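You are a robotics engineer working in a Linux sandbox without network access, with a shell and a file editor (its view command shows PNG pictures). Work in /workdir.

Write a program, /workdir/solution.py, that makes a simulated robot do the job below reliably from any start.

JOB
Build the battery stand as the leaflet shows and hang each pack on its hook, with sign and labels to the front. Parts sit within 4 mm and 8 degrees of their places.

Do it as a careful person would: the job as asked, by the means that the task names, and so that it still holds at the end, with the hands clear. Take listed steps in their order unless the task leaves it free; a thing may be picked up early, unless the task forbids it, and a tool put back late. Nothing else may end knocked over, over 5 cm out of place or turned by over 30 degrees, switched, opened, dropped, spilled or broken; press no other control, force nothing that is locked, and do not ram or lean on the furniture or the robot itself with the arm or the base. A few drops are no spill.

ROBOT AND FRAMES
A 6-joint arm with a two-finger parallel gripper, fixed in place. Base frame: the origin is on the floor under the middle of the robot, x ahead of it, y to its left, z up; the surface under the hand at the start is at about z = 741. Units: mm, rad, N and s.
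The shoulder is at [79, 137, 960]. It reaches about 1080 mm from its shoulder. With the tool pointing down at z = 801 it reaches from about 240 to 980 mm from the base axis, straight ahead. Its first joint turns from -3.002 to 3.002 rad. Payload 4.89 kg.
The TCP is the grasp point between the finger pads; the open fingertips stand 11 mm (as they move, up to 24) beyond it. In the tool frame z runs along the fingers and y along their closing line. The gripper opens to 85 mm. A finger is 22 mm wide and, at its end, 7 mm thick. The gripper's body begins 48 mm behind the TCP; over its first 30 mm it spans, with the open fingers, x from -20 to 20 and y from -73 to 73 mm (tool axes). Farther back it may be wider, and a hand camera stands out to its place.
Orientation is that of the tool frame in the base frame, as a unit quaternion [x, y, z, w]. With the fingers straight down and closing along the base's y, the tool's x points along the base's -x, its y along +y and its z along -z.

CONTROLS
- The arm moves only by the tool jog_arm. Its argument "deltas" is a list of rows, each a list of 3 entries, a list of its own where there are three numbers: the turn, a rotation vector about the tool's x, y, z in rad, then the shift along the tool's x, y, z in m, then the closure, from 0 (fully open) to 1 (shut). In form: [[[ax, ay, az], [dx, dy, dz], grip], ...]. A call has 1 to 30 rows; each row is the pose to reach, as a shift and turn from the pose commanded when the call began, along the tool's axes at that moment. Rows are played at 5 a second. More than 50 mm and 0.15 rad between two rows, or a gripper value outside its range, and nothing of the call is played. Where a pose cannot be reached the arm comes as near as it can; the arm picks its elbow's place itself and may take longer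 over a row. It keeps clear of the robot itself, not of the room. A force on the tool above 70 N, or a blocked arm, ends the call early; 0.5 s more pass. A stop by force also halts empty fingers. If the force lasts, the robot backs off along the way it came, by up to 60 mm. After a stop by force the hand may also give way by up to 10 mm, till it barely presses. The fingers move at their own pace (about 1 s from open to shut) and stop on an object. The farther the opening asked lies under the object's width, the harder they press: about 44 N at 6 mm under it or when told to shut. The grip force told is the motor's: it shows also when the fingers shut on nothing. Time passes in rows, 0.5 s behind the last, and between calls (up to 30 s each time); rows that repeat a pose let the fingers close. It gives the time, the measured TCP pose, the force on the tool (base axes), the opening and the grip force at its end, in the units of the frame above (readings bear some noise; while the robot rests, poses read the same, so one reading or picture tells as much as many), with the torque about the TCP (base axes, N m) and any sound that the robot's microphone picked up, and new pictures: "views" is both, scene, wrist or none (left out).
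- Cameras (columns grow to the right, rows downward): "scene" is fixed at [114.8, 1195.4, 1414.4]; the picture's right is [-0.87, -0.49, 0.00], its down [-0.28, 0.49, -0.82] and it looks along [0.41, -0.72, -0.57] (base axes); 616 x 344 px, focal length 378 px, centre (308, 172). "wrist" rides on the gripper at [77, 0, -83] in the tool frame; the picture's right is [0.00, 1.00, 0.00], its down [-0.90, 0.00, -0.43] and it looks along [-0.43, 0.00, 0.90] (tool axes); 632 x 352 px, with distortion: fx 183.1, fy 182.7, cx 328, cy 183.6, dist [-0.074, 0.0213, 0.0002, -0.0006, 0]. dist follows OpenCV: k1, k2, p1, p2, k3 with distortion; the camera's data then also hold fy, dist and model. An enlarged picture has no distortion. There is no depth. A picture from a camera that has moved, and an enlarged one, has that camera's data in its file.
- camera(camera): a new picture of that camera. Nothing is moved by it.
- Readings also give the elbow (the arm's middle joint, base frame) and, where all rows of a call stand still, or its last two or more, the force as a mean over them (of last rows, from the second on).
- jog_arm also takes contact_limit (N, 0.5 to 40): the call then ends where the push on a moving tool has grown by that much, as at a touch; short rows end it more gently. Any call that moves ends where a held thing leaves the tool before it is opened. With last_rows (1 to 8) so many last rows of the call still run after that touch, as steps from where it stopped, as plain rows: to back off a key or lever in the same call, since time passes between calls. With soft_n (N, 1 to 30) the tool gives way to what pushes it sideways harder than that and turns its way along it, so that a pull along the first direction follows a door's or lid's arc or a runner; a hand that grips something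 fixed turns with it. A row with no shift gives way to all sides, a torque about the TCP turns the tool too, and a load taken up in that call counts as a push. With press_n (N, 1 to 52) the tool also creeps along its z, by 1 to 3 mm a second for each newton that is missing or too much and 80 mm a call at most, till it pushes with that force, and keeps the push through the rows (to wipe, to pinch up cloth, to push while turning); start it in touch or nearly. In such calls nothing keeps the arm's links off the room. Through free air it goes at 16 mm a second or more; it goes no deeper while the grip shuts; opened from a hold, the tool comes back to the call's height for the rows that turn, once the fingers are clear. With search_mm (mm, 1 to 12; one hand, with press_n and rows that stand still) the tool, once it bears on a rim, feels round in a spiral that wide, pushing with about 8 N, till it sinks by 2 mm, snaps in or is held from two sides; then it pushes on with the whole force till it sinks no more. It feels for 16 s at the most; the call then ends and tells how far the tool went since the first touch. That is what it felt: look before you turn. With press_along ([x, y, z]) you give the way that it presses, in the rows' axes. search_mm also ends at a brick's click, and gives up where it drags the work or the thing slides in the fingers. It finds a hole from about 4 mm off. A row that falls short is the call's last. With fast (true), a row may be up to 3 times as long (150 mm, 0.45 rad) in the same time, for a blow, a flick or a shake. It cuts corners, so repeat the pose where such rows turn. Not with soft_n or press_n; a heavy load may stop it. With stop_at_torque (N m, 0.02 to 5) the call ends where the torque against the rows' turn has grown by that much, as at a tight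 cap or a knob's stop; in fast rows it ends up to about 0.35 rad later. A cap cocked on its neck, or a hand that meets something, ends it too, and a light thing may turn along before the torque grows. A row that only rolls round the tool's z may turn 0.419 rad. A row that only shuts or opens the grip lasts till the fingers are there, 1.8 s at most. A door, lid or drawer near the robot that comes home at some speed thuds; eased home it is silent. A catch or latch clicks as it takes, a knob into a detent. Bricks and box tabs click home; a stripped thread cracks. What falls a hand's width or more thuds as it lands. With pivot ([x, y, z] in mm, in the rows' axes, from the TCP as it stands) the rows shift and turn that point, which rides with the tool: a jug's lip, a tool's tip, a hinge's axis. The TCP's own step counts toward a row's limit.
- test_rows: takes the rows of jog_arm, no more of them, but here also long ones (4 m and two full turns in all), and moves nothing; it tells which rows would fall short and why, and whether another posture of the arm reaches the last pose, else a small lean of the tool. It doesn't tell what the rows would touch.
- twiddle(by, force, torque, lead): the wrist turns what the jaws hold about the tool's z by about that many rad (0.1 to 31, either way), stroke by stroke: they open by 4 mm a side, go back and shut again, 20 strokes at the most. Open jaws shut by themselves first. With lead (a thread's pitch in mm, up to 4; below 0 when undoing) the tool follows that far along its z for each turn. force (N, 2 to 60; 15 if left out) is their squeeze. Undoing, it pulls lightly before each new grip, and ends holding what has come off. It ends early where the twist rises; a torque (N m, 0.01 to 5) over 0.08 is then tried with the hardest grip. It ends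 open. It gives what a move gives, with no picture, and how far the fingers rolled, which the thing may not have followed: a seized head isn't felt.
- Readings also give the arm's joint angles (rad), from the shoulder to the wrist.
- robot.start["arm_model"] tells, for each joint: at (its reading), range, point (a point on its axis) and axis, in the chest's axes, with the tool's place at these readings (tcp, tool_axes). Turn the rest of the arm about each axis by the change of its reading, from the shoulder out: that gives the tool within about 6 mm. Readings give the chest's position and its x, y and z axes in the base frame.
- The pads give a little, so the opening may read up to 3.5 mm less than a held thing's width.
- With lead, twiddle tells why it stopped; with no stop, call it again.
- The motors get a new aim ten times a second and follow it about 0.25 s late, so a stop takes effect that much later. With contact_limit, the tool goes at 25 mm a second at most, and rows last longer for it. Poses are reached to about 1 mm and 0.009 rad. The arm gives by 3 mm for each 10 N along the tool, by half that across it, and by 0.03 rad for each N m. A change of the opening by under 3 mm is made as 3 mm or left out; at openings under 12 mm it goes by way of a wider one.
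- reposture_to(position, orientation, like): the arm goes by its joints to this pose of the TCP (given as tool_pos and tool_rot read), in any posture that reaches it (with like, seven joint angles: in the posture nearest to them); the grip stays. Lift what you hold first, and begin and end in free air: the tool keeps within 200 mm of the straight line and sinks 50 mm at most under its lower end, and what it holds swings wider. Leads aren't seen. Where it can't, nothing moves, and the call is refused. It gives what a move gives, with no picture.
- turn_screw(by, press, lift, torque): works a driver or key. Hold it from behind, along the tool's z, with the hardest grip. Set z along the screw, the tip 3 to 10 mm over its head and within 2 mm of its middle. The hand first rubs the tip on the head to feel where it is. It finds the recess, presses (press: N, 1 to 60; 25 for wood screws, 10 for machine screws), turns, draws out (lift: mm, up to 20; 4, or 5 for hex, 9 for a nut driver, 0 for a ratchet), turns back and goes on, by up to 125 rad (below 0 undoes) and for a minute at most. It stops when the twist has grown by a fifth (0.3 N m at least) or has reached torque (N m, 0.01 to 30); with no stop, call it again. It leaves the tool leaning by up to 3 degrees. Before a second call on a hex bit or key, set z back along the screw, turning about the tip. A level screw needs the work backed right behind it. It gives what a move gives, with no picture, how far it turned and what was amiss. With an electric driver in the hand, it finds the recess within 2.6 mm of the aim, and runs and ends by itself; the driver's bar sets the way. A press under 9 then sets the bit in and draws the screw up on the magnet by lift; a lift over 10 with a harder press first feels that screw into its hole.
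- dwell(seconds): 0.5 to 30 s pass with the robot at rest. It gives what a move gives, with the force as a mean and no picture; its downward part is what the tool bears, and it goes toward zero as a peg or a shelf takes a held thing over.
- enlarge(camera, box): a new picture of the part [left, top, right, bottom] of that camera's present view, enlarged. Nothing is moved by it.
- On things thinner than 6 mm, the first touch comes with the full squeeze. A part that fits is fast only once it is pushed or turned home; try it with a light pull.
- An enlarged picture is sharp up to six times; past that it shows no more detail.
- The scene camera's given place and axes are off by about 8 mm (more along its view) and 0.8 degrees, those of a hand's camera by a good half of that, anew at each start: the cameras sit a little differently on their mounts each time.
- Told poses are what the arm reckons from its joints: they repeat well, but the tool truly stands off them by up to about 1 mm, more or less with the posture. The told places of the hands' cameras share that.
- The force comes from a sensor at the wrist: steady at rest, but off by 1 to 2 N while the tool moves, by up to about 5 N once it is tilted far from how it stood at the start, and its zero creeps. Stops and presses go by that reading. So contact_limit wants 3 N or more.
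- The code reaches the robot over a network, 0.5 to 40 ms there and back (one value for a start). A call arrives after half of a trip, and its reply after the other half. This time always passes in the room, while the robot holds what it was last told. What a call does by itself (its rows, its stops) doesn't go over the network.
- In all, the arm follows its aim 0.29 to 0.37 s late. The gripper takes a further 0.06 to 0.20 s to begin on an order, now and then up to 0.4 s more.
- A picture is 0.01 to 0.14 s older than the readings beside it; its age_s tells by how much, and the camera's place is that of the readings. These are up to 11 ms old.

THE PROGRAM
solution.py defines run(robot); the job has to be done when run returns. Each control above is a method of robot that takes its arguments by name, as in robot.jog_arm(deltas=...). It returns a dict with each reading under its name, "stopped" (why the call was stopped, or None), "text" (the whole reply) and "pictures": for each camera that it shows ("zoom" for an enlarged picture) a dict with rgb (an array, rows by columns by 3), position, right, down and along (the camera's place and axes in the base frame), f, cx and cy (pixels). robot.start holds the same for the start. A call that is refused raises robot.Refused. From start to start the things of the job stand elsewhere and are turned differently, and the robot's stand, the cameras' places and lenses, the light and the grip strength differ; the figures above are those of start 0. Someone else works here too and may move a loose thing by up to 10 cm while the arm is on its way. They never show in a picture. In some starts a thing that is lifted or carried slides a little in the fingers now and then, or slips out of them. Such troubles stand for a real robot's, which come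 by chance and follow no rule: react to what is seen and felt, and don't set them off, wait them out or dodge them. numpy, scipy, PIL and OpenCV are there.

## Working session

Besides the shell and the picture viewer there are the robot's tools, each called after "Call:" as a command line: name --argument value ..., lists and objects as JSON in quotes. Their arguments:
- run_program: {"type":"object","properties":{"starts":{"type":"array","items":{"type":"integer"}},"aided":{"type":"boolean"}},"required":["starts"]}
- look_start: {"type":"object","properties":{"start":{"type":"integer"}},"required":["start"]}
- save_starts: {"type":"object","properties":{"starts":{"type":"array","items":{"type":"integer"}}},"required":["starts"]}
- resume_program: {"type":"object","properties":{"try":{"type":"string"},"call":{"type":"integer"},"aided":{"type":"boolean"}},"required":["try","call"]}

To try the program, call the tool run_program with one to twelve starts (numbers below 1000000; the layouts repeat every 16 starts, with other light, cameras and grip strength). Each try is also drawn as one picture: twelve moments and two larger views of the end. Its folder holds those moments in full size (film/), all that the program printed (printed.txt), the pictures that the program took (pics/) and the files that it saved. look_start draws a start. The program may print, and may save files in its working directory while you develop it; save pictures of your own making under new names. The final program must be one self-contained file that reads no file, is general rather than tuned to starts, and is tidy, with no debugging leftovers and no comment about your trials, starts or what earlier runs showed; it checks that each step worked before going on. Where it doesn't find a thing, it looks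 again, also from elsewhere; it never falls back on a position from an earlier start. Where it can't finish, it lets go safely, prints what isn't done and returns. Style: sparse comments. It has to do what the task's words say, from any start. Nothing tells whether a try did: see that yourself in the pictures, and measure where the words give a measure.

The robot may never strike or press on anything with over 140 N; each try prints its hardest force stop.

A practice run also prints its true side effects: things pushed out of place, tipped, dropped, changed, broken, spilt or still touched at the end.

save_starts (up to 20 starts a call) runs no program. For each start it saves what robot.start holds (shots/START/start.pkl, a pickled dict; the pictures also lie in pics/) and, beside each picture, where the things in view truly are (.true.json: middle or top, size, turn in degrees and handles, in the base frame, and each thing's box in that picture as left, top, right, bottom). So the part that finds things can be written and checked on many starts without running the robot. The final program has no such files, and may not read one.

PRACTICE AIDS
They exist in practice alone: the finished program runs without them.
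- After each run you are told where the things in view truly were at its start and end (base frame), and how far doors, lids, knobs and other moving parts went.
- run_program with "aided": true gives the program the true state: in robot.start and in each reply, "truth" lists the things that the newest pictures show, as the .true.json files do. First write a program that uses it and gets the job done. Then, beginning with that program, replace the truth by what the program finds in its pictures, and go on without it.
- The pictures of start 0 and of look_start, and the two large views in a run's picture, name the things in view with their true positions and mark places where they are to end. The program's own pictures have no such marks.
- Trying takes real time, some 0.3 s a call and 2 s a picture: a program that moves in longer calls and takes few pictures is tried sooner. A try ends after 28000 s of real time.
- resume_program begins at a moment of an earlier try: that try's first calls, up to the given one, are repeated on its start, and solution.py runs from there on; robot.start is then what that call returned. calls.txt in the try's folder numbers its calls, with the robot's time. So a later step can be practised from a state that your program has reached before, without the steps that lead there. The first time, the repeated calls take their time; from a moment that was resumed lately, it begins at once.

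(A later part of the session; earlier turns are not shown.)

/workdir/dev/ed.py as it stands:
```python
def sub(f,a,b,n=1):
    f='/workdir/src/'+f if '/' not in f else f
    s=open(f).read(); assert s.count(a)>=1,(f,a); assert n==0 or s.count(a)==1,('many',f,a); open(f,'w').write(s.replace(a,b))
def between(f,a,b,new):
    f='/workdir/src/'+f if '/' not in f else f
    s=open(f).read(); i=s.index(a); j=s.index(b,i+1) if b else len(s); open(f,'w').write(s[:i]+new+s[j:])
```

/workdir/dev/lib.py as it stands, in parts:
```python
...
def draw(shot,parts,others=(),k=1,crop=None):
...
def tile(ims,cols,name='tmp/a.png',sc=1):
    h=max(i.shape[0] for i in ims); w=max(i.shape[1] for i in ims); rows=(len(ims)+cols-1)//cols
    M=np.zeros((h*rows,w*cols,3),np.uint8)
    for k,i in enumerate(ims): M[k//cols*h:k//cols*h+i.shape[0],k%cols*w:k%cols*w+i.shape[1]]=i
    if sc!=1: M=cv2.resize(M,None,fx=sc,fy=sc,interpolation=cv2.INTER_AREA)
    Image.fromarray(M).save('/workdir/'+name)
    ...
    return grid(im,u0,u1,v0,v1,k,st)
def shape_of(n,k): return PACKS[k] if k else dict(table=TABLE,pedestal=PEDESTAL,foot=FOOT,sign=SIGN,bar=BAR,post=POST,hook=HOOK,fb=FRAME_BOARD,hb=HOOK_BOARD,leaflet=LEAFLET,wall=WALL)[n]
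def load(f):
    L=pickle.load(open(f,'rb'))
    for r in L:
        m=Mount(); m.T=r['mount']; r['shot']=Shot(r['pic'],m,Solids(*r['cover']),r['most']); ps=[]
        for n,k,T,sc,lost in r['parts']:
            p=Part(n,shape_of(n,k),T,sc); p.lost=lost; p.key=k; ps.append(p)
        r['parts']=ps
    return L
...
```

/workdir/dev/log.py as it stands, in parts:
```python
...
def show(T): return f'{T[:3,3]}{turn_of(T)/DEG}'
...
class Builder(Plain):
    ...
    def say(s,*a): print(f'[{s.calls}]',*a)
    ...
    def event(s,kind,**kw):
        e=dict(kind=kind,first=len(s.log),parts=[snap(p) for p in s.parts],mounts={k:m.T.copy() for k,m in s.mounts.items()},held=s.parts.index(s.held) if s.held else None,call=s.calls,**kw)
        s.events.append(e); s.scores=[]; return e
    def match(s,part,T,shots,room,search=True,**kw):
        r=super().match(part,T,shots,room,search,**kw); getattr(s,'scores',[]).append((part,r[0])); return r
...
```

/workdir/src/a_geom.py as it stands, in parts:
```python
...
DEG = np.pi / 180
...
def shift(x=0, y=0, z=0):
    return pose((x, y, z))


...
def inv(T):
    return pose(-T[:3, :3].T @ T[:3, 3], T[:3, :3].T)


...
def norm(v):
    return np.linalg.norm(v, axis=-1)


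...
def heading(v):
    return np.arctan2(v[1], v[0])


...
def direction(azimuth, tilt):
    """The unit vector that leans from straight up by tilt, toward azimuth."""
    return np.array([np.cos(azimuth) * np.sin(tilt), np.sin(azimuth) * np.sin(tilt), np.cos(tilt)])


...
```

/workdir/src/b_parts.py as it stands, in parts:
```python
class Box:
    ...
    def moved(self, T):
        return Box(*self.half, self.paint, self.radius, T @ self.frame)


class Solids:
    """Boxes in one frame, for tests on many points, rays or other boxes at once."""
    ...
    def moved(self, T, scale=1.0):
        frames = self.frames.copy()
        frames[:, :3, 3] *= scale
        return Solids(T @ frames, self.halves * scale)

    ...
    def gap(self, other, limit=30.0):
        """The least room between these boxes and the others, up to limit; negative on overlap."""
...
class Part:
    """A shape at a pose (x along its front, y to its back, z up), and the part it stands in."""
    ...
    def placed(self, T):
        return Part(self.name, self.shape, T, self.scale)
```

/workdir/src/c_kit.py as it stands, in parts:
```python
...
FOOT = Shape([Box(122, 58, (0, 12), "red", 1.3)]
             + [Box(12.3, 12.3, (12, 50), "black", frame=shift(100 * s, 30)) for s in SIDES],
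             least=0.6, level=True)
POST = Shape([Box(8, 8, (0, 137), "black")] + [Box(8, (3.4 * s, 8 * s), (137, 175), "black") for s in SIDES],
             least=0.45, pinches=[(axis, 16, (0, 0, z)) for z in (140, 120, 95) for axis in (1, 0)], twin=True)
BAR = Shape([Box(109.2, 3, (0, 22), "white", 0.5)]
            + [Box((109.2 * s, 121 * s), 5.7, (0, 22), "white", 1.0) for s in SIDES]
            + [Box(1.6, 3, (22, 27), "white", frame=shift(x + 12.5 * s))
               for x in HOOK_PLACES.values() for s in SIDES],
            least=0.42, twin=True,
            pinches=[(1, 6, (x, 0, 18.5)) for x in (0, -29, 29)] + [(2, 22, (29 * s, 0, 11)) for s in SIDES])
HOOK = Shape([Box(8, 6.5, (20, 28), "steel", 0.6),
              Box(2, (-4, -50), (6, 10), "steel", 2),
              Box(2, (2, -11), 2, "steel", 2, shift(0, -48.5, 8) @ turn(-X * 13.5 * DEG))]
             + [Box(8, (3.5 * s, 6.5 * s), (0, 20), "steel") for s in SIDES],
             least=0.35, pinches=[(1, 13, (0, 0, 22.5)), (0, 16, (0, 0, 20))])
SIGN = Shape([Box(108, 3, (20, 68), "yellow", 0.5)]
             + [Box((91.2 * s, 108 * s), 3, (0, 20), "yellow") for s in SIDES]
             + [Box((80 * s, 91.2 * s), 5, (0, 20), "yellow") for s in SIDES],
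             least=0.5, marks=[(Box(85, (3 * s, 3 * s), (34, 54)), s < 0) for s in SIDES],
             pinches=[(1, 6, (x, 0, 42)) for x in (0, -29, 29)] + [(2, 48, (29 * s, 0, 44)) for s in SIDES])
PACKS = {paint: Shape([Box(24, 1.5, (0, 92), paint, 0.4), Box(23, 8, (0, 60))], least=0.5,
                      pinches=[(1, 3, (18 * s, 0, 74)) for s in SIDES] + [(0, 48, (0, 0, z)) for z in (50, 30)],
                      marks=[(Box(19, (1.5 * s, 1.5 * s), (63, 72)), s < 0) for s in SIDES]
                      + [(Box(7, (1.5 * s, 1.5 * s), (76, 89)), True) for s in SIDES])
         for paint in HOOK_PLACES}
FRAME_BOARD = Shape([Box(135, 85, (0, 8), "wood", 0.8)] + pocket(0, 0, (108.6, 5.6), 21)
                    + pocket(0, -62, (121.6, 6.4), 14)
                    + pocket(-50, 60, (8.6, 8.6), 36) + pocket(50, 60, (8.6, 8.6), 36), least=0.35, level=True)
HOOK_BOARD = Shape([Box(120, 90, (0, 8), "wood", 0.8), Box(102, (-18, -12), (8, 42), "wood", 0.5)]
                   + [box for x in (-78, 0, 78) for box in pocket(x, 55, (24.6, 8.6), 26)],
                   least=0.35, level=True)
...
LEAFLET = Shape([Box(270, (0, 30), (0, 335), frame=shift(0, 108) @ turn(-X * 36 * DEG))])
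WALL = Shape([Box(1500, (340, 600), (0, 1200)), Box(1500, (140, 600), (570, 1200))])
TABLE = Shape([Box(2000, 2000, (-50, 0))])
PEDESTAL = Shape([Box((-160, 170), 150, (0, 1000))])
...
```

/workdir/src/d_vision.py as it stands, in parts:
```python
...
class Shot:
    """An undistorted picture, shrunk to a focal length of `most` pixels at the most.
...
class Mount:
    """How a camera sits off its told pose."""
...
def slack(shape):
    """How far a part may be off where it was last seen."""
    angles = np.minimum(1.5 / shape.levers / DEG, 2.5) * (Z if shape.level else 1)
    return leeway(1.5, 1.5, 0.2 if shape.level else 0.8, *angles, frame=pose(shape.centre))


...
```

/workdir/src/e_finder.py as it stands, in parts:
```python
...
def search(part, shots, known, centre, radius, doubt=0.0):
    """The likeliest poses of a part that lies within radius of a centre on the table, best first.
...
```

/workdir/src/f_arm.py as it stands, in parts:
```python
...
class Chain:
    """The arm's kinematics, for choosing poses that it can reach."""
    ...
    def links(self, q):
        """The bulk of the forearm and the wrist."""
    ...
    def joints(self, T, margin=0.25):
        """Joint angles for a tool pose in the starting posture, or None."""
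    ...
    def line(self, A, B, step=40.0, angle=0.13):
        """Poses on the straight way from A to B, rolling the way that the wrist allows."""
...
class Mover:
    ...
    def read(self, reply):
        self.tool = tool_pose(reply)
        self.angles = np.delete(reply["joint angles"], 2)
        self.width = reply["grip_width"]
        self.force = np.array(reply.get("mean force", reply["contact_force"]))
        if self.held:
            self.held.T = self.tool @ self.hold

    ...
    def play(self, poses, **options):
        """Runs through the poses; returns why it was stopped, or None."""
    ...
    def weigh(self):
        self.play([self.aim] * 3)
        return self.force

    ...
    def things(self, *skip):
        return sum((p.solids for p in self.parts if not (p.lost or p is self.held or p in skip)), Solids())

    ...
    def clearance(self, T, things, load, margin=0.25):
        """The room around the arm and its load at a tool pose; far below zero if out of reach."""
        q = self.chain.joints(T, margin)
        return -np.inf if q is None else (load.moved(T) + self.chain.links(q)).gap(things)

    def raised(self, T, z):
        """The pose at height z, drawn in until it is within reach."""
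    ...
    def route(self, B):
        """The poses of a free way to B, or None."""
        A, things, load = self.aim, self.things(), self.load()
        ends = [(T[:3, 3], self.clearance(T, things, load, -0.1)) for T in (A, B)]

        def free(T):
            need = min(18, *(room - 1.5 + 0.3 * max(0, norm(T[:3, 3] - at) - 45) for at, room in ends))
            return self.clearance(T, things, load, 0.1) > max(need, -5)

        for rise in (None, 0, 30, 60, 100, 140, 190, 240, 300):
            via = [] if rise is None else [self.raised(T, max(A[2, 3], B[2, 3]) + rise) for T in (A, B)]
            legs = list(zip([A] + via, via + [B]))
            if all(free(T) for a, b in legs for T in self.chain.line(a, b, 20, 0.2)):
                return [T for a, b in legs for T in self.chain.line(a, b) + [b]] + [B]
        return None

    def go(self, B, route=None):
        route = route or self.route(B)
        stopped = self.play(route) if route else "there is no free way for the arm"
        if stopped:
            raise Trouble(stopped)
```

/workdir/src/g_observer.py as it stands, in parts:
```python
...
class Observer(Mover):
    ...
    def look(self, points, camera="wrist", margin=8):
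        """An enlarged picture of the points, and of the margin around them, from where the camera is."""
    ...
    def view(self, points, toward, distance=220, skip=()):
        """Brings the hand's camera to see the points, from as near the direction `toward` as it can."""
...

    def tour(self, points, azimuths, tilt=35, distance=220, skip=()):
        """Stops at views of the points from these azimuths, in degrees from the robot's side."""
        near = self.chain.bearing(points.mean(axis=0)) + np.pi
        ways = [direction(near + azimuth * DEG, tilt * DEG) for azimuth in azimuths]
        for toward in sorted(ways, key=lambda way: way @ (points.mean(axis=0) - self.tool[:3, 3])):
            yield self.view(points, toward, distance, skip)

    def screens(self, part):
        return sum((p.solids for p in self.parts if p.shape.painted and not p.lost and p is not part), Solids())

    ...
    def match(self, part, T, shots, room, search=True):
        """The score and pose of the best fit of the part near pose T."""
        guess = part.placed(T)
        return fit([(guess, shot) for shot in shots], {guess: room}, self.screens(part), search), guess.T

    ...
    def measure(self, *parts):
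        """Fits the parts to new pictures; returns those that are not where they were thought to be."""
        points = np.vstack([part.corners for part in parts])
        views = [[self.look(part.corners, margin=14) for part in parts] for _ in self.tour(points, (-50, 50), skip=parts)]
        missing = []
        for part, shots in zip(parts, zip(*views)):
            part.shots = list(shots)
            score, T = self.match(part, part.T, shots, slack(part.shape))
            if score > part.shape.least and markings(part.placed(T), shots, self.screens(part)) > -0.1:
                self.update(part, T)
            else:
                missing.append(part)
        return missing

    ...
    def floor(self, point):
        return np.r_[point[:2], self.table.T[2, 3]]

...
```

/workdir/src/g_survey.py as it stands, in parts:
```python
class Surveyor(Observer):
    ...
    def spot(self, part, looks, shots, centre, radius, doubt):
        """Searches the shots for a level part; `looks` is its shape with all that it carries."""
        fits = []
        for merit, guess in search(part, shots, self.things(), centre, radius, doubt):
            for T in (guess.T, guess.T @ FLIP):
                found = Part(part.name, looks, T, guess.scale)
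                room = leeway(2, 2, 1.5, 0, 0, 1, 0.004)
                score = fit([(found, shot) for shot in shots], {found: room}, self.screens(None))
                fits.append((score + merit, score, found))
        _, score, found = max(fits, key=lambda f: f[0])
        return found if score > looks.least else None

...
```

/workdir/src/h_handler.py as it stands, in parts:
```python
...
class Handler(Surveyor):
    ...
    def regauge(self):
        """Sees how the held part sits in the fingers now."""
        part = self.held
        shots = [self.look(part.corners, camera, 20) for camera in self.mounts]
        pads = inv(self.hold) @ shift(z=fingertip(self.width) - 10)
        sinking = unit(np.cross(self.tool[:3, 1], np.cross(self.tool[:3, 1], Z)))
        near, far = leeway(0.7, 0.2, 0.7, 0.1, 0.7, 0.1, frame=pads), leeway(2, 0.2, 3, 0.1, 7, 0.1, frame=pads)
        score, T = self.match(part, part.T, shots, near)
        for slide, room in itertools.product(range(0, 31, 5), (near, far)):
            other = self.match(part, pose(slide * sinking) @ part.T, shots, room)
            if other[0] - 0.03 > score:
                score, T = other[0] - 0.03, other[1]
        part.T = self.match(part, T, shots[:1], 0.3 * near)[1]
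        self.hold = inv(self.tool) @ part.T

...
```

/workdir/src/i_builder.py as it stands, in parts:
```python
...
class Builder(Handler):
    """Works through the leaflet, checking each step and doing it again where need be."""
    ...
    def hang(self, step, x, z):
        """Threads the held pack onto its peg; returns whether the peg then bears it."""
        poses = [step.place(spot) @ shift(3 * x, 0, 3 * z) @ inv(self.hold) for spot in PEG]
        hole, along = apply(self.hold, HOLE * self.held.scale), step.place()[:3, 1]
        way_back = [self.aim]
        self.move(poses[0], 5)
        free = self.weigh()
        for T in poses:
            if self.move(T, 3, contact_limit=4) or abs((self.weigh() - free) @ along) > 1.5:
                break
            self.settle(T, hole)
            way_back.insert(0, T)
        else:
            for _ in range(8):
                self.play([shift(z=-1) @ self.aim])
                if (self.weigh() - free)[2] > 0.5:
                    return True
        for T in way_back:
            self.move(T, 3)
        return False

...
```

```bash
cd /workdir && python3 - <<'E'
exec(open('/workdir/dev/ed.py').read())
between('/workdir/dev/lib.py','def shape_of',None,'''SH={'table':TABLE,'pedestal':PEDESTAL,'foot':FOOT,'sign':SIGN,'cross bar':BAR,'bar':BAR,'post':POST,'hook':HOOK,'fb':FRAME_BOARD,'hb':HOOK_BOARD,'leaflet':LEAFLET,'wall':WALL,**{c+' pack':PACKS[c] for c in PACKS}}
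NAMES={'post':'forked post','cross bar':'cross bar','sign':'header sign','hook':'display hook','foot':'stand foot','fb':'frame parts board','hb':'hook and battery board',**{c+' pack':'battery pack' for c in PACKS}}
def load_old(f):
    L=pickle.load(open(f,'rb'))
    for r in L:
        m=Mount(); m.T=r['mount']; r['shot']=Shot(r['pic'],m,Solids(*r['cover']),r['most']); ps=[]
        for n,k,T,sc,lost in r['parts']:
            p=Part(n,PACKS[k] if k else SH[n],T,sc); p.lost=lost; p.key=k; ps.append(p)
        r['parts']=ps
    return L
SETS=[f for f in sorted(glob.glob('/workdir/runs/01[12]_*/data.pkl')) if os.path.getsize(f)>1e5]
class Run:
    def __init__(s,d):
        s.d=d=d if d.startswith('/') else '/workdir/runs/'+d; s.name=d.split('/')[-1].replace('_start','/')
        s.log,s.events=pickle.load(open(d+'/data.pkl','rb')); s.files=sorted(glob.glob(d+'/pics/*_zoom.png'),key=lambda f:int(f.split('/')[-1].split('_')[0]))
    def rgb(s,n):
        r=s.log[n]
        return cv2.imdecode(r['jpg'],1) if 'jpg' in r else np.array(Image.open(s.files[n]).convert('RGB'))
    def shot(s,n,mounts):
        r=s.log[n]; x=Shot({**r['pic'],'rgb':s.rgb(n)},mounts[r['camera']],Solids(*r['cover']),r['most']); x.truth=r['truth']; x.n=n; return x
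    def state(s,e):
        B=Builder.__new__(Builder); B.parts=[]
        for n,T,sc,lost in e['parts']:
            p=Part(n,SH[n],T,sc); p.lost=lost; B.parts.append(p)
        B.table=B.parts[0]; B.mounts={}
        for k,T in e['mounts'].items(): B.mounts[k]=Mount(); B.mounts[k].T=T
        r=s.log[min(e['first'],len(s.log)-1)]; B.tool=r['tool']; B.width=r['width']
        B.held=None if e['held'] is None else B.parts[e['held']]
        if B.held: B.hold=inv(B.tool)@B.held.T
        B.shot=lambda n:s.shot(n,B.mounts); it=itertools.count(e['first'])
        B.look=lambda *a,**k:B.shot(next(it)); B.view=B.go=lambda *a,**k:None; B.tour=lambda p,az,*a,**k:az
        return B
    def kind(s,*k): return [e for e in s.events if e['kind'] in k]
def runs(pat): return [Run(os.path.dirname(f)) for p in pat.split(',') for f in sorted(glob.glob(f'/workdir/runs/{p}*/data.pkl'))]
def true_of(p,shots):
    ts=[t for x in shots for t in x.truth if t['name']==NAMES[p.name]]
    return min(ts,key=lambda t:norm(p.centre-t['centre'])) if ts else None
def label(im,t):
    im=np.ascontiguousarray(im); cv2.putText(im,t,(3,14),0,.45,(0,0,0),3); cv2.putText(im,t,(3,14),0,.45,(255,255,0),1); return im
def fitto(im,w,h):
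    k=min(w/im.shape[1],h/im.shape[0]); return cv2.resize(im,None,fx=k,fy=k,interpolation=cv2.INTER_AREA if k<1 else cv2.INTER_CUBIC)
''')
E
grep -v '^$' runs/013_start2/printed.txt | sed 's/  */ /g' | cut -c1-150 | awk '/===== hook 1/{f=1} f' | head -12;  grep -v '^$' runs/013_start2/printed.txt | sed 's/  */ /g' | cut -c1-150 | sed -n 10,20p
cat > tmp/t.py <<'E'
exec(open('dev/lib.py').read())
R=Run('013_start2'); print(len(R.log),len(R.files))
ims=[R.rgb(n) for n in (3,4,5,6,7,9)]
e=R.kind('examine')[1]; B=R.state(e); p=B.parts[e['index']]; shots=[B.look() for _ in range(3)]
sc,T=B.match(p,e['lead'],shots,slack(BAR)); ims+=[draw(x,[p.placed(T)],B.screens(p)) for x in shots]
tile([fitto(i,480,270) for i in ims],3)
E
python3 tmp/t.py
```

```text
[36] spot foot (array([539.8, 248.9, 764.7]), np.float64(0.963), 'ERR [4.8 4. 8.7] yaw -0.1 tilt 0.0/0 BIG', '0.86')
[45] spot foot (array([545.7, 247.1, 756.2]), np.float64(0.981), 'ERR [-0.5 0.8 0.2] yaw -0.2 tilt 0.0/0', '0.83')
[45] calibrate [-1.7 -1.2 -3.2][ 0.4 -0.1 0.3] 0.9806 [0.9836065573770492] ERR [0.1 0.9 0.1] yaw -0.1 tilt 0.0/0 [0.8, 0.86, 0.83]
[45] spot board (array([623.9, 538.9, 821.1]), np.float64(0.988), 'ERR [-580.9 -34.1 69.1] yaw -10.1 tilt 0.0/0 BIG', '0.48')
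[45] spot board (array([573.8, -40.8, 780.6]), np.float64(0.983), 'ERR [-0.2 -2.2 28.6] yaw -0.3 tilt 0.0/0 BIG', '0.60')
[51] calibrate [-1.7 -1.3 -3.2][ 0.3 -0. 0.3] 0.9822 [0.9836065573770492] ERR [ 0.3 0.5 -0.4] yaw -0.1 tilt 0.0/0 [0.8, 0.86, 0.83, 0.88, 0.83, 0.78]
[55] scene [-2.3 5.4 -5.4][ 0.2 0.6 -0.4]
[55] ===== post 1 t 69.4
[59] measure foot 0.79 [-0.1 -0.4 0. ][0. 0. 0.] ERR [ 0.1 0.1 -0.4] yaw -0.1 tilt 0.0/0 
[63] measure post 0.72 [-2.5 0.4 -0.2][-0.3 -0. -0. ] ERR [ 0.4 -0. -1.2] yaw 0.1 tilt 0.3/0 
[63] take post [ 0. 0. 151.9][180. 0. -0.] lean 0
377 377
```

View /workdir/tmp/a.png

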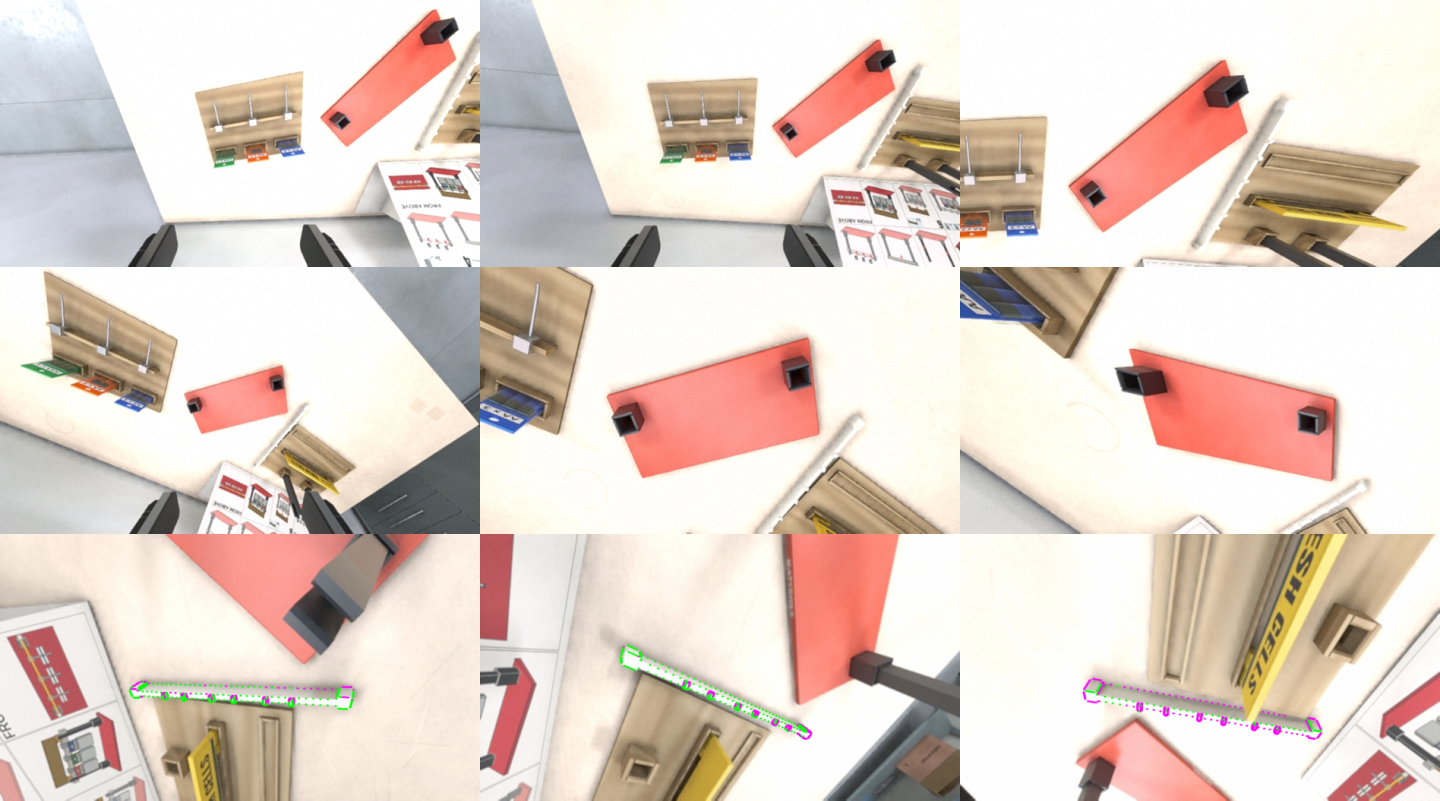

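```bash
cd /workdir && grep -v '^$' runs/013_start2/printed.txt | sed 's/  */ /g' | cut -c1-130 | awk '/take cross bar/{f=1} f' | head -22
cat > tmp/t.py <<'E'
exec(open('dev/lib.py').read())
R=Run('013_start2')
e=R.kind('spot')[1]; B=R.state(e); foot=B.parts[2]; shots=[B.shot(n) for n in(5,7,9)]
for known in (B.things(),B.things(foot)):
  print([(round(float(m),2),g.centre,round(float(g.scale),3)) for m,g in search(foot,shots,known,B.floor(foot.centre),150,14)][:3])
ims=[]
for e in R.kind('measure'):
    B=R.state(e)
    for i,ns in zip(e['index'],e['shots']):
        p=B.parts[i]
        if p.name=='cross bar' and p.T[2,3]>850 and len(ims)<4:
            shots=[B.shot(n) for n in ns]; sc,T=B.match(p,p.T,shots,slack(BAR)); ims+=[draw(x,[p.placed(T)],B.screens(p)) for x in shots]+[R.rgb(n) for n in ns]
tile(ims,2)
E
python3 tmp/t.py
```

```text
[451] take cross bar [ 0. 0. 32.6][180. 0. -0.] lean 1
[454] confirm cross bar 0.67 [-0.1 0.2 0.1][-0.5 -0. 0.1] ERR [ 1.1 0.1 -0.1] yaw 0.3 tilt 1.2/0
[461] took 6.0 25.3 [ 0.9 0.6 -3.3]
[463] confirm post 0.58 [ 0.1 -0.2 -0.1][-0.1 -0.1 -0.1] ERR [ 0.6 1.5 -0.7] yaw -0.5 tilt 0.3/0
[465] regauge cross bar 0.49/0.49/0.59 [0.6 0.2 0.6][-0. 0.2 0. ] ERR [0.7 0.9 0.1] yaw 0.1 tilt 0.2/0 w 6.0 24.8 1.0s
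[468] lower left 0.7 [ 0.1 0.8 -0.6] [-0.17, 0.02, 0.04] 
[479] measure post 0.73 [-1.7 -0.4 0.1][-0.1 0.6 -0.6] ERR [-0.1 0.8 -0.6] yaw -0.1 tilt 0.1/0 
[479] measure post 0.73 [-0.3 -0.1 0.2][0.1 0.1 0.2] ERR [ 0.4 1.4 -0.5] yaw -0.2 tilt 0.3/0 
[479] measure cross bar 0.28 MISSING ERR [ 1. 0.7 -0.8] yaw 0.0 tilt 0.0/0 
[483] measure foot 0.73 [-0.2 -0.1 -0.1][0. 0. 0.] ERR [ 0.2 0.3 -0. ] yaw -0.1 tilt 0.0/0 
[487] measure cross bar 0.28 MISSING ERR [ 0.9 0.6 -0.9] yaw 0.1 tilt 0.0/0 
[487] FIND cross bar [524. 228.2 891.1]
[500] EXAMINE cross bar [740.2 408.2 750. ] False 0.27 ERR [-203.5 -167.1 172.2] yaw -47.7 tilt 169.2/0 BIG
[506] EXAMINE cross bar [704.3 309.7 838.9] False 0.27 ERR [-111.1 124.9 -117.1] yaw 26.3 tilt 117.7/0 BIG
[518] EXAMINE cross bar [532.6 133.5 818.6] False 0.37 ERR [119.6 -3.5 7.9] yaw -39.5 tilt 59.9/0 BIG
[525] EXAMINE cross bar [727.5 310.2 852.7] False 0.25 ERR [ 44. -132.6 -172.6] yaw -11.9 tilt 97.0/0 BIG
[538] EXAMINE cross bar [585.9 594. 844.3] False 0.23 ERR [-81.2 3.4 365.2] yaw -45.7 tilt 109.8/0 BIG
[552] EXAMINE cross bar [577.9 -55.8 744.9] False 0.28 ERR [-288.8 77.7 124.5] yaw -40.2 tilt 165.4/0 BIG
[558] EXAMINE cross bar [576.9 -19.8 746.9] False 0.22 ERR [255.3 -75.8 119.3] yaw -40.1 tilt 165.4/0 BIG
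Trying again: the cross bar is nowhere to be seen.
[558] ===== cross bar 6 t 1335.4
[564] measure post 0.70 [-0.2 -0. -0.2][-0. 0.1 -0.2] ERR [-0.3 0.7 -0.9] yaw -0.3 tilt 0.1/0 
[(0.13, array([589.46, 523.61, 759.5 ]), 0.936), (0.13, array([590.71, 526.99, 750.47]), 0.935), (0.13, array([595.62, 531.91, 764.96]), 1.02)]
[(0.48, array([545.67, 248.04, 756.3 ]), 0.983), (0.4, array([543.99, 247.84, 759.42]), 0.966), (0.29, array([540.49, 248.01, 766.09]), 0.94)]
```

View /workdir/tmp/a.png

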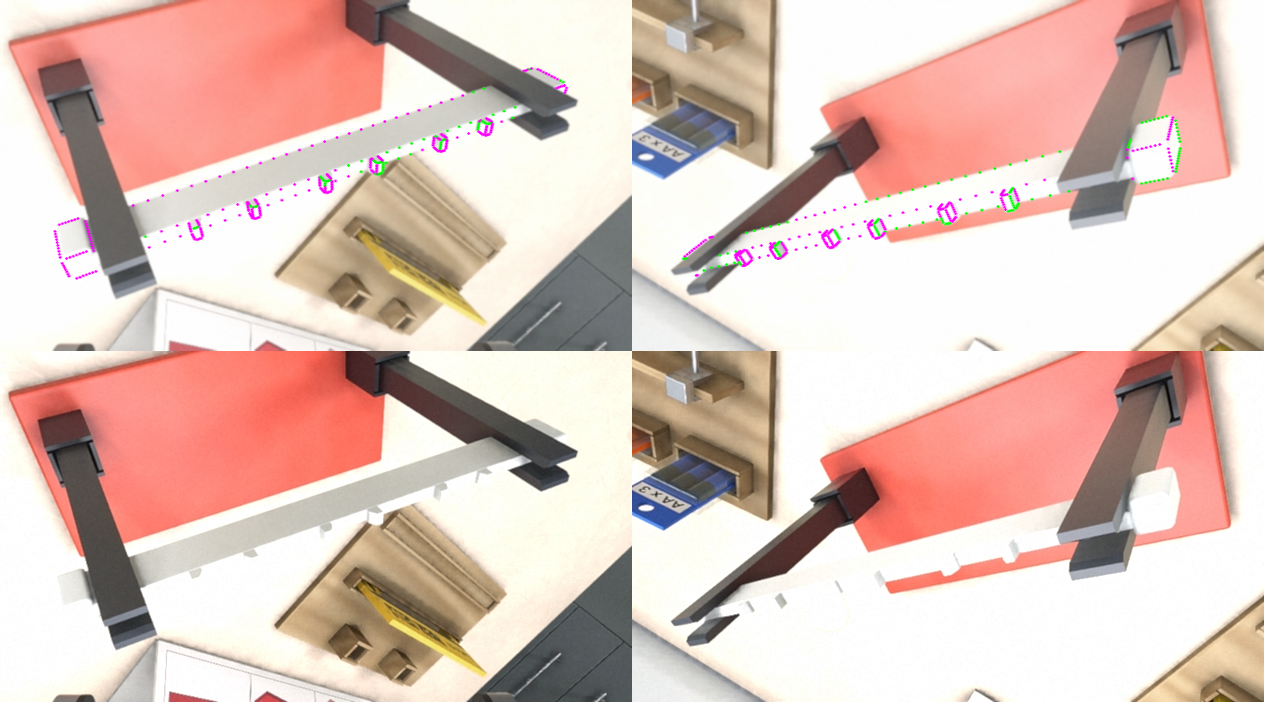

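```bash
cd /workdir && python3 - <<'E'
exec(open('/workdir/dev/ed.py').read())
sub('g_survey.py','search(part, shots, self.things(), centre, radius, doubt)','search(part, shots, self.things(part), centre, radius, doubt)')
sub('g_survey.py','self.screens(None)','self.screens(part)')
between('g_observer.py','    def tour(','    def screens','''    def tour(self, points, azimuths, tilt=35, distance=220, skip=(), front=None):
        """Stops at views of the points from these azimuths, in degrees from the front or the robot's side."""
        centre = points.mean(axis=0)
        front = heading(self.chain.points[0] - centre if front is None else front)
        ways = [direction(front + azimuth * DEG, tilt * DEG) for azimuth in azimuths]
        for toward in sorted(ways, key=lambda way: way @ (centre - self.tool[:3, 3])):
            yield self.view(points, toward, distance, skip)

''')
sub('g_observer.py','''        views = [[self.look(part.corners, margin=14) for part in parts] for _ in self.tour(points, (-50, 50), skip=parts)]
''','''        last = parts[-1]
        front = None if last.shape.twin or last.shape.level or last.T[2, 2] < 0.9 else -last.T[:3, 1]
        views = [[self.look(part.corners, margin=14) for part in parts]
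                 for _ in self.tour(points, (-50, 50), skip=parts, front=front)]
''')
sub('f_arm.py','''        self.play([self.aim] * 3)
        return self.force''','''        self.play([self.aim] * 7)
        return self.force''')
sub('i_builder.py','@ along) > 1.5','@ along) > 2')
sub('i_builder.py','[2] > 0.5','[2] > 1.2')
f='/workdir/dev/log.py'
sub(f,"call=s.calls,**kw)","call=s.calls,tool=s.tool.copy(),width=s.width,**kw)")
sub('/workdir/dev/lib.py',"B.tool=r['tool']; B.width=r['width']","B.tool=e.get('tool',r['tool']); B.width=e.get('width',r['width']); B.aim=B.tool")
E
cat > tmp/t.py <<'E'
exec(open('dev/lib.py').read())
R=Run('013_start1'); st=pickle.load(open('shots/1/start.pkl','rb'))
e=R.kind('measure')[2]; B=R.state(e); B.chain=Chain(st); g=R.kind('regauge')[0]; B2=R.state(g); B.hold=B2.hold; B.aim=B.tool=B.held.T@inv(B.hold)
th,ld=B.things(),B.load()
print(show(B.tool),show(B2.tool))
for z in range(0,200,20):
    T=shift(z=z)@B.tool; q=B.chain.joints(T,-.1); print(z,q,B.clearance(T,th,ld,.1),B.raised(B.tool,T[2,3])[:3,3],[(p.name,round(float((ld.moved(T)+B.chain.links(q)).gap(p.solids)),1)) for p in B.parts if p is not B.held and (ld.moved(T)+B.chain.links(q)).gap(p.solids)<25])
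E
python3 tmp/t.py
```

```text
[669.7 743.  941.6] [-102.55  124.97   20.61] [583.9 373.3 962.4] [-151.6    71.7    30.63]
0 [ 0.68  1.13  0.46  1.89  1.32 -0.65] 8.913354184967181 [669.7 743.  941.6] [('fb', 8.9)]
20 [ 0.68  1.13  0.41  1.84  1.32 -0.65] 28.91312534851253 [669.7 743.  961.6] []
40 [ 0.68  1.14  0.34  1.78  1.32 -0.65] 30.0 [669.7 743.  981.6] []
60 [ 0.68  1.16  0.24  1.71  1.32 -0.66] 30.0 [ 669.7  743.  1001.6] []
80 [ 0.68  1.22  0.06  1.59  1.32 -0.65] -inf [ 657.01  727.54 1021.6 ] []Traceback (most recent call last):
  File "/workdir/tmp/t.py", line 7, in <module>
    T=shift(z=z)@B.tool; q=B.chain.joints(T,-.1); print(z,q,B.clearance(T,th,ld,.1),B.raised(B.tool,T[2,3])[:3,3],[(p.name,round(float((ld.moved(T)+B.chain.links(q)).gap(p.solids)),1)) for p in B.parts if p is not B.held and (ld.moved(T)+B.chain.links(q)).gap(p.solids)<25])
                                                                                                                                                                                                                                              ~~~~~~~~~~~~~^^^
  File "/workdir/src/f_arm.py", line 31, in links
    _, axes, points = self.forward(q)
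                      ~~~~~~~~~~~~^^^
  File "/workdir/src/f_arm.py", line 22, in forward
    for axis, point, angle in zip(self.axes, self.points, q - self.home):
                                                          ~~^~~~~~~~~~~
TypeError: unsupported operand type(s) for -: 'NoneType' and 'float'
```

```bash
cd /workdir && cat > tmp/t.py <<'E'
exec(open('dev/lib.py').read())
R=Run('013_start1'); st=pickle.load(open('shots/1/start.pkl','rb'))
e=R.kind('measure')[2]; B=R.state(e); B.chain=Chain(st); g=R.kind('regauge')[0]; B2=R.state(g); B.hold=B2.hold; B.aim=B.tool=B.held.T@inv(B.hold)
th,ld=B.things(),B.load()
for rise in (0,60,140,240):
  via=[B.tool]+[B.raised(T,962+rise) for T in (B.tool,B2.tool)]+[B2.tool]; print(rise,[v[:3,3] for v in via])
  for a,b in zip(via,via[1:]):
    for T in B.chain.line(a,b,20,.2):
      c=B.clearance(T,th,ld,.1)
      if c<18: print('  ',T[:3,3],B.chain.joints(T,-.1),c)
E
python3 tmp/t.py
```

```text
0 [array([669.7, 743. , 941.6]), array([669.7, 743. , 962. ]), array([583.9, 373.3, 962. ]), array([583.9, 373.3, 962.4])]
   [651.64 665.17 962.  ] [ 0.61  0.89  0.83  1.94  1.27 -0.92] -1.5579674253387648
   [647.12 645.71 962.  ] [ 0.59  0.85  0.91  1.95  1.26 -0.98] -12.860678117596079
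   [642.61 626.25 962.  ] [ 0.57  0.81  0.97  1.95  1.25 -1.05] 0.30484007230309373
   [592.93 412.22 962.  ] [ 0.32  0.48  1.45  1.82  1.2  -1.86] 16.654778572421257
   [588.42 392.76 962.  ] [ 0.3   0.46  1.48  1.8   1.21 -1.94] 15.31586654639305
   [583.9 373.3 962. ] [ 0.27  0.44  1.51  1.77  1.21 -2.02] 15.309826478301446
   [583.9 373.3 962.4] [ 0.27  0.44  1.51  1.77  1.21 -2.02] 15.709826478301423
60 [array([669.7, 743. , 941.6]), array([ 657.01,  727.54, 1022.  ]), array([ 583.9,  373.3, 1022. ]), array([583.9, 373.3, 962.4])]
   [ 645.47  671.61 1022.  ] [ 0.62  0.86  0.74  1.84  1.28 -0.85] 5.5166616095828935
   [ 641.62  652.96 1022.  ] [ 0.61  0.82  0.81  1.85  1.27 -0.92] -6.77560059784321
   [ 637.77  634.32 1022.  ] [ 0.59  0.78  0.87  1.85  1.26 -0.99] -3.064813729347264
   [ 633.92  615.67 1022.  ] [ 0.57  0.74  0.93  1.85  1.25 -1.06] 13.68758670016549
   [ 603.14  466.52 1022.  ] [ 0.4   0.5   1.28  1.75  1.2  -1.63] 17.417866886975446
   [ 599.29  447.88 1022.  ] [ 0.37  0.48  1.31  1.73  1.2  -1.71] 16.95697423978538
   [583.9 373.3 962.4] [ 0.27  0.44  1.51  1.77  1.21 -2.02] 15.709826478301423
140 [array([669.7, 743. , 941.6]), array([ 644.33,  712.08, 1102.  ]), array([ 583.9,  373.3, 1102. ]), array([583.9, 373.3, 962.4])]
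   [ 593.97  429.76 1102.  ] [ 0.35  0.43  1.17  1.52  1.2  -1.78] 16.243503632009208
   [ 590.61  410.94 1102.  ] [ 0.32  0.41  1.2   1.49  1.2  -1.86] 13.840532372082464
   [ 587.26  392.12 1102.  ] [ 0.3   0.39  1.22  1.46  1.21 -1.94] 11.511277503825681
   [ 583.9  373.3 1102. ] [ 0.27  0.37  1.24  1.44  1.21 -2.02] 8.699868680812699
   [ 583.9   373.3  1082.06] [ 0.27  0.37  1.29  1.48  1.21 -2.02] 8.699868680812699
   [ 583.9   373.3  1062.11] [ 0.27  0.38  1.33  1.53  1.21 -2.02] 8.699868680812699
   [ 583.9   373.3  1042.17] [ 0.27  0.38  1.37  1.58  1.21 -2.02] 8.699868680812699
   [583.9 373.3 962.4] [ 0.27  0.44  1.51  1.77  1.21 -2.02] 15.709826478301423
240 [array([669.7, 743. , 941.6]), array([ 606.26,  665.7 , 1202.  ]), array([ 583.9,  373.3, 1202. ]), array([583.9, 373.3, 962.4])]
   [ 585.39  392.79 1202.  ] [ 0.3   0.41  0.93  1.2   1.21 -1.92] 14.336937191113861
   [ 583.9  373.3 1202. ] [ 0.27  0.39  0.94  1.17  1.21 -2.02] 8.699868680812699
   [ 583.9   373.3  1182.03] [ 0.27  0.38  1.01  1.22  1.21 -2.02] 8.699868680812699
   [ 583.9   373.3  1162.07] [ 0.27  0.37  1.08  1.28  1.21 -2.02] 8.699868680812699
   [ 583.9  373.3 1142.1] [ 0.27  0.37  1.13  1.33  1.21 -2.02] 8.699868680812699
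   [ 583.9   373.3  1122.13] [ 0.27  0.37  1.19  1.38  1.21 -2.02] 8.699868680812699
   [ 583.9   373.3  1102.17] [ 0.27  0.37  1.24  1.43  1.21 -2.02] 8.699868680812699
   [ 583.9  373.3 1082.2] [ 0.27  0.37  1.28  1.48  1.21 -2.02] 8.699868680812699
   [ 583.9   373.3  1062.23] [ 0.27  0.38  1.33  1.53  1.21 -2.02] 8.699868680812699
   [ 583.9   373.3  1042.27] [ 0.27  0.38  1.37  1.58  1.21 -2.02] 8.699868680812699
   [583.9 373.3 962.4] [ 0.27  0.44  1.51  1.77  1.21 -2.02] 15.709826478301423
```

```bash
cd /workdir && python3 - <<'E'
exec(open('/workdir/dev/ed.py').read())
between('f_arm.py','        def free(T):','    def go(','''        def free(T, wanted):
            need = min(wanted, *(room - 1.5 + 0.3 * max(0, norm(T[:3, 3] - at) - 45) for at, room in ends))
            return self.clearance(T, things, load, 0.1) > need

        for wanted, rise in itertools.product((18, 5), (None, 0, 30, 60, 100, 140, 190, 240, 300)):
            via = [] if rise is None else [self.raised(T, max(A[2, 3], B[2, 3]) + rise) for T in (A, B)]
            legs = list(zip([A] + via, via + [B]))
            if all(free(T, wanted) for a, b in legs for T in self.chain.line(a, b, 20, 0.2)):
                return [T for a, b in legs for T in self.chain.line(a, b) + [b]] + [B]
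        return None

''')
sub('f_arm.py','ends = [(T[:3, 3], self.clearance(T, things, load, -0.1)) for T in (A, B)]','''ends = [(T[:3, 3], max(self.clearance(T, things, load, -0.1), least)) for T, least in ((A, -20), (B, 0))]''')
sub('h_handler.py','part.T = self.match(part, T, shots[:1], 0.3 * near)[1]','part.T = self.match(part, T if norm(part.corners - part.placed(T).corners).max() > 5 else part.T, shots[:1], 0.1 * near)[1]')
E
cat > dev/phantom.py <<'E'


Logged=Builder
class Builder(Logged):
    def match(s,part,T,shots,room,search=True,**kw):
        r=super().match(part,T,shots,room,search,**kw)
        if s.events[-1]['kind'] in('measure','examine','confirm') and part.name in NAMES:
            c=part.placed(r[1]).centre
            ok=any(t['name']==NAMES[part.name] and norm(c-t['centre'])<(8 if len(shots)==1 else 4) and abs(np.arccos(min(1,r[1][2,2]))/DEG-t['tilt'])<20 for x in shots for t in x.truth)
            return r[0]+.5*ok,r[1]
        return r
    def ghost(s,part,T):
        g=part.placed(T); e=s.event('ghost',index=s.parts.index(part),T=T)
        front=None if g.shape.twin else -T[:3,1]
        shots=[s.look(g.corners,margin=14) for _ in s.tour(g.corners,(-50,50),front=front)]; e['shots']=[x.n for x in shots]
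        s.say('ghost',part.name,'%.2f'%s.match(g,T,shots,slack(g.shape))[0])
    def perform(s,step):
        T=step.part.T
        if step.tries==1: s.ghost(step.part,step.place())
        super().perform(step)
        if step.tries==1 and step.checked: s.ghost(step.part,T)
E
cat src/*.py dev/log.py dev/phantom.py > solution.py && python3 -c "import solution"
```

```text
(no output)
```

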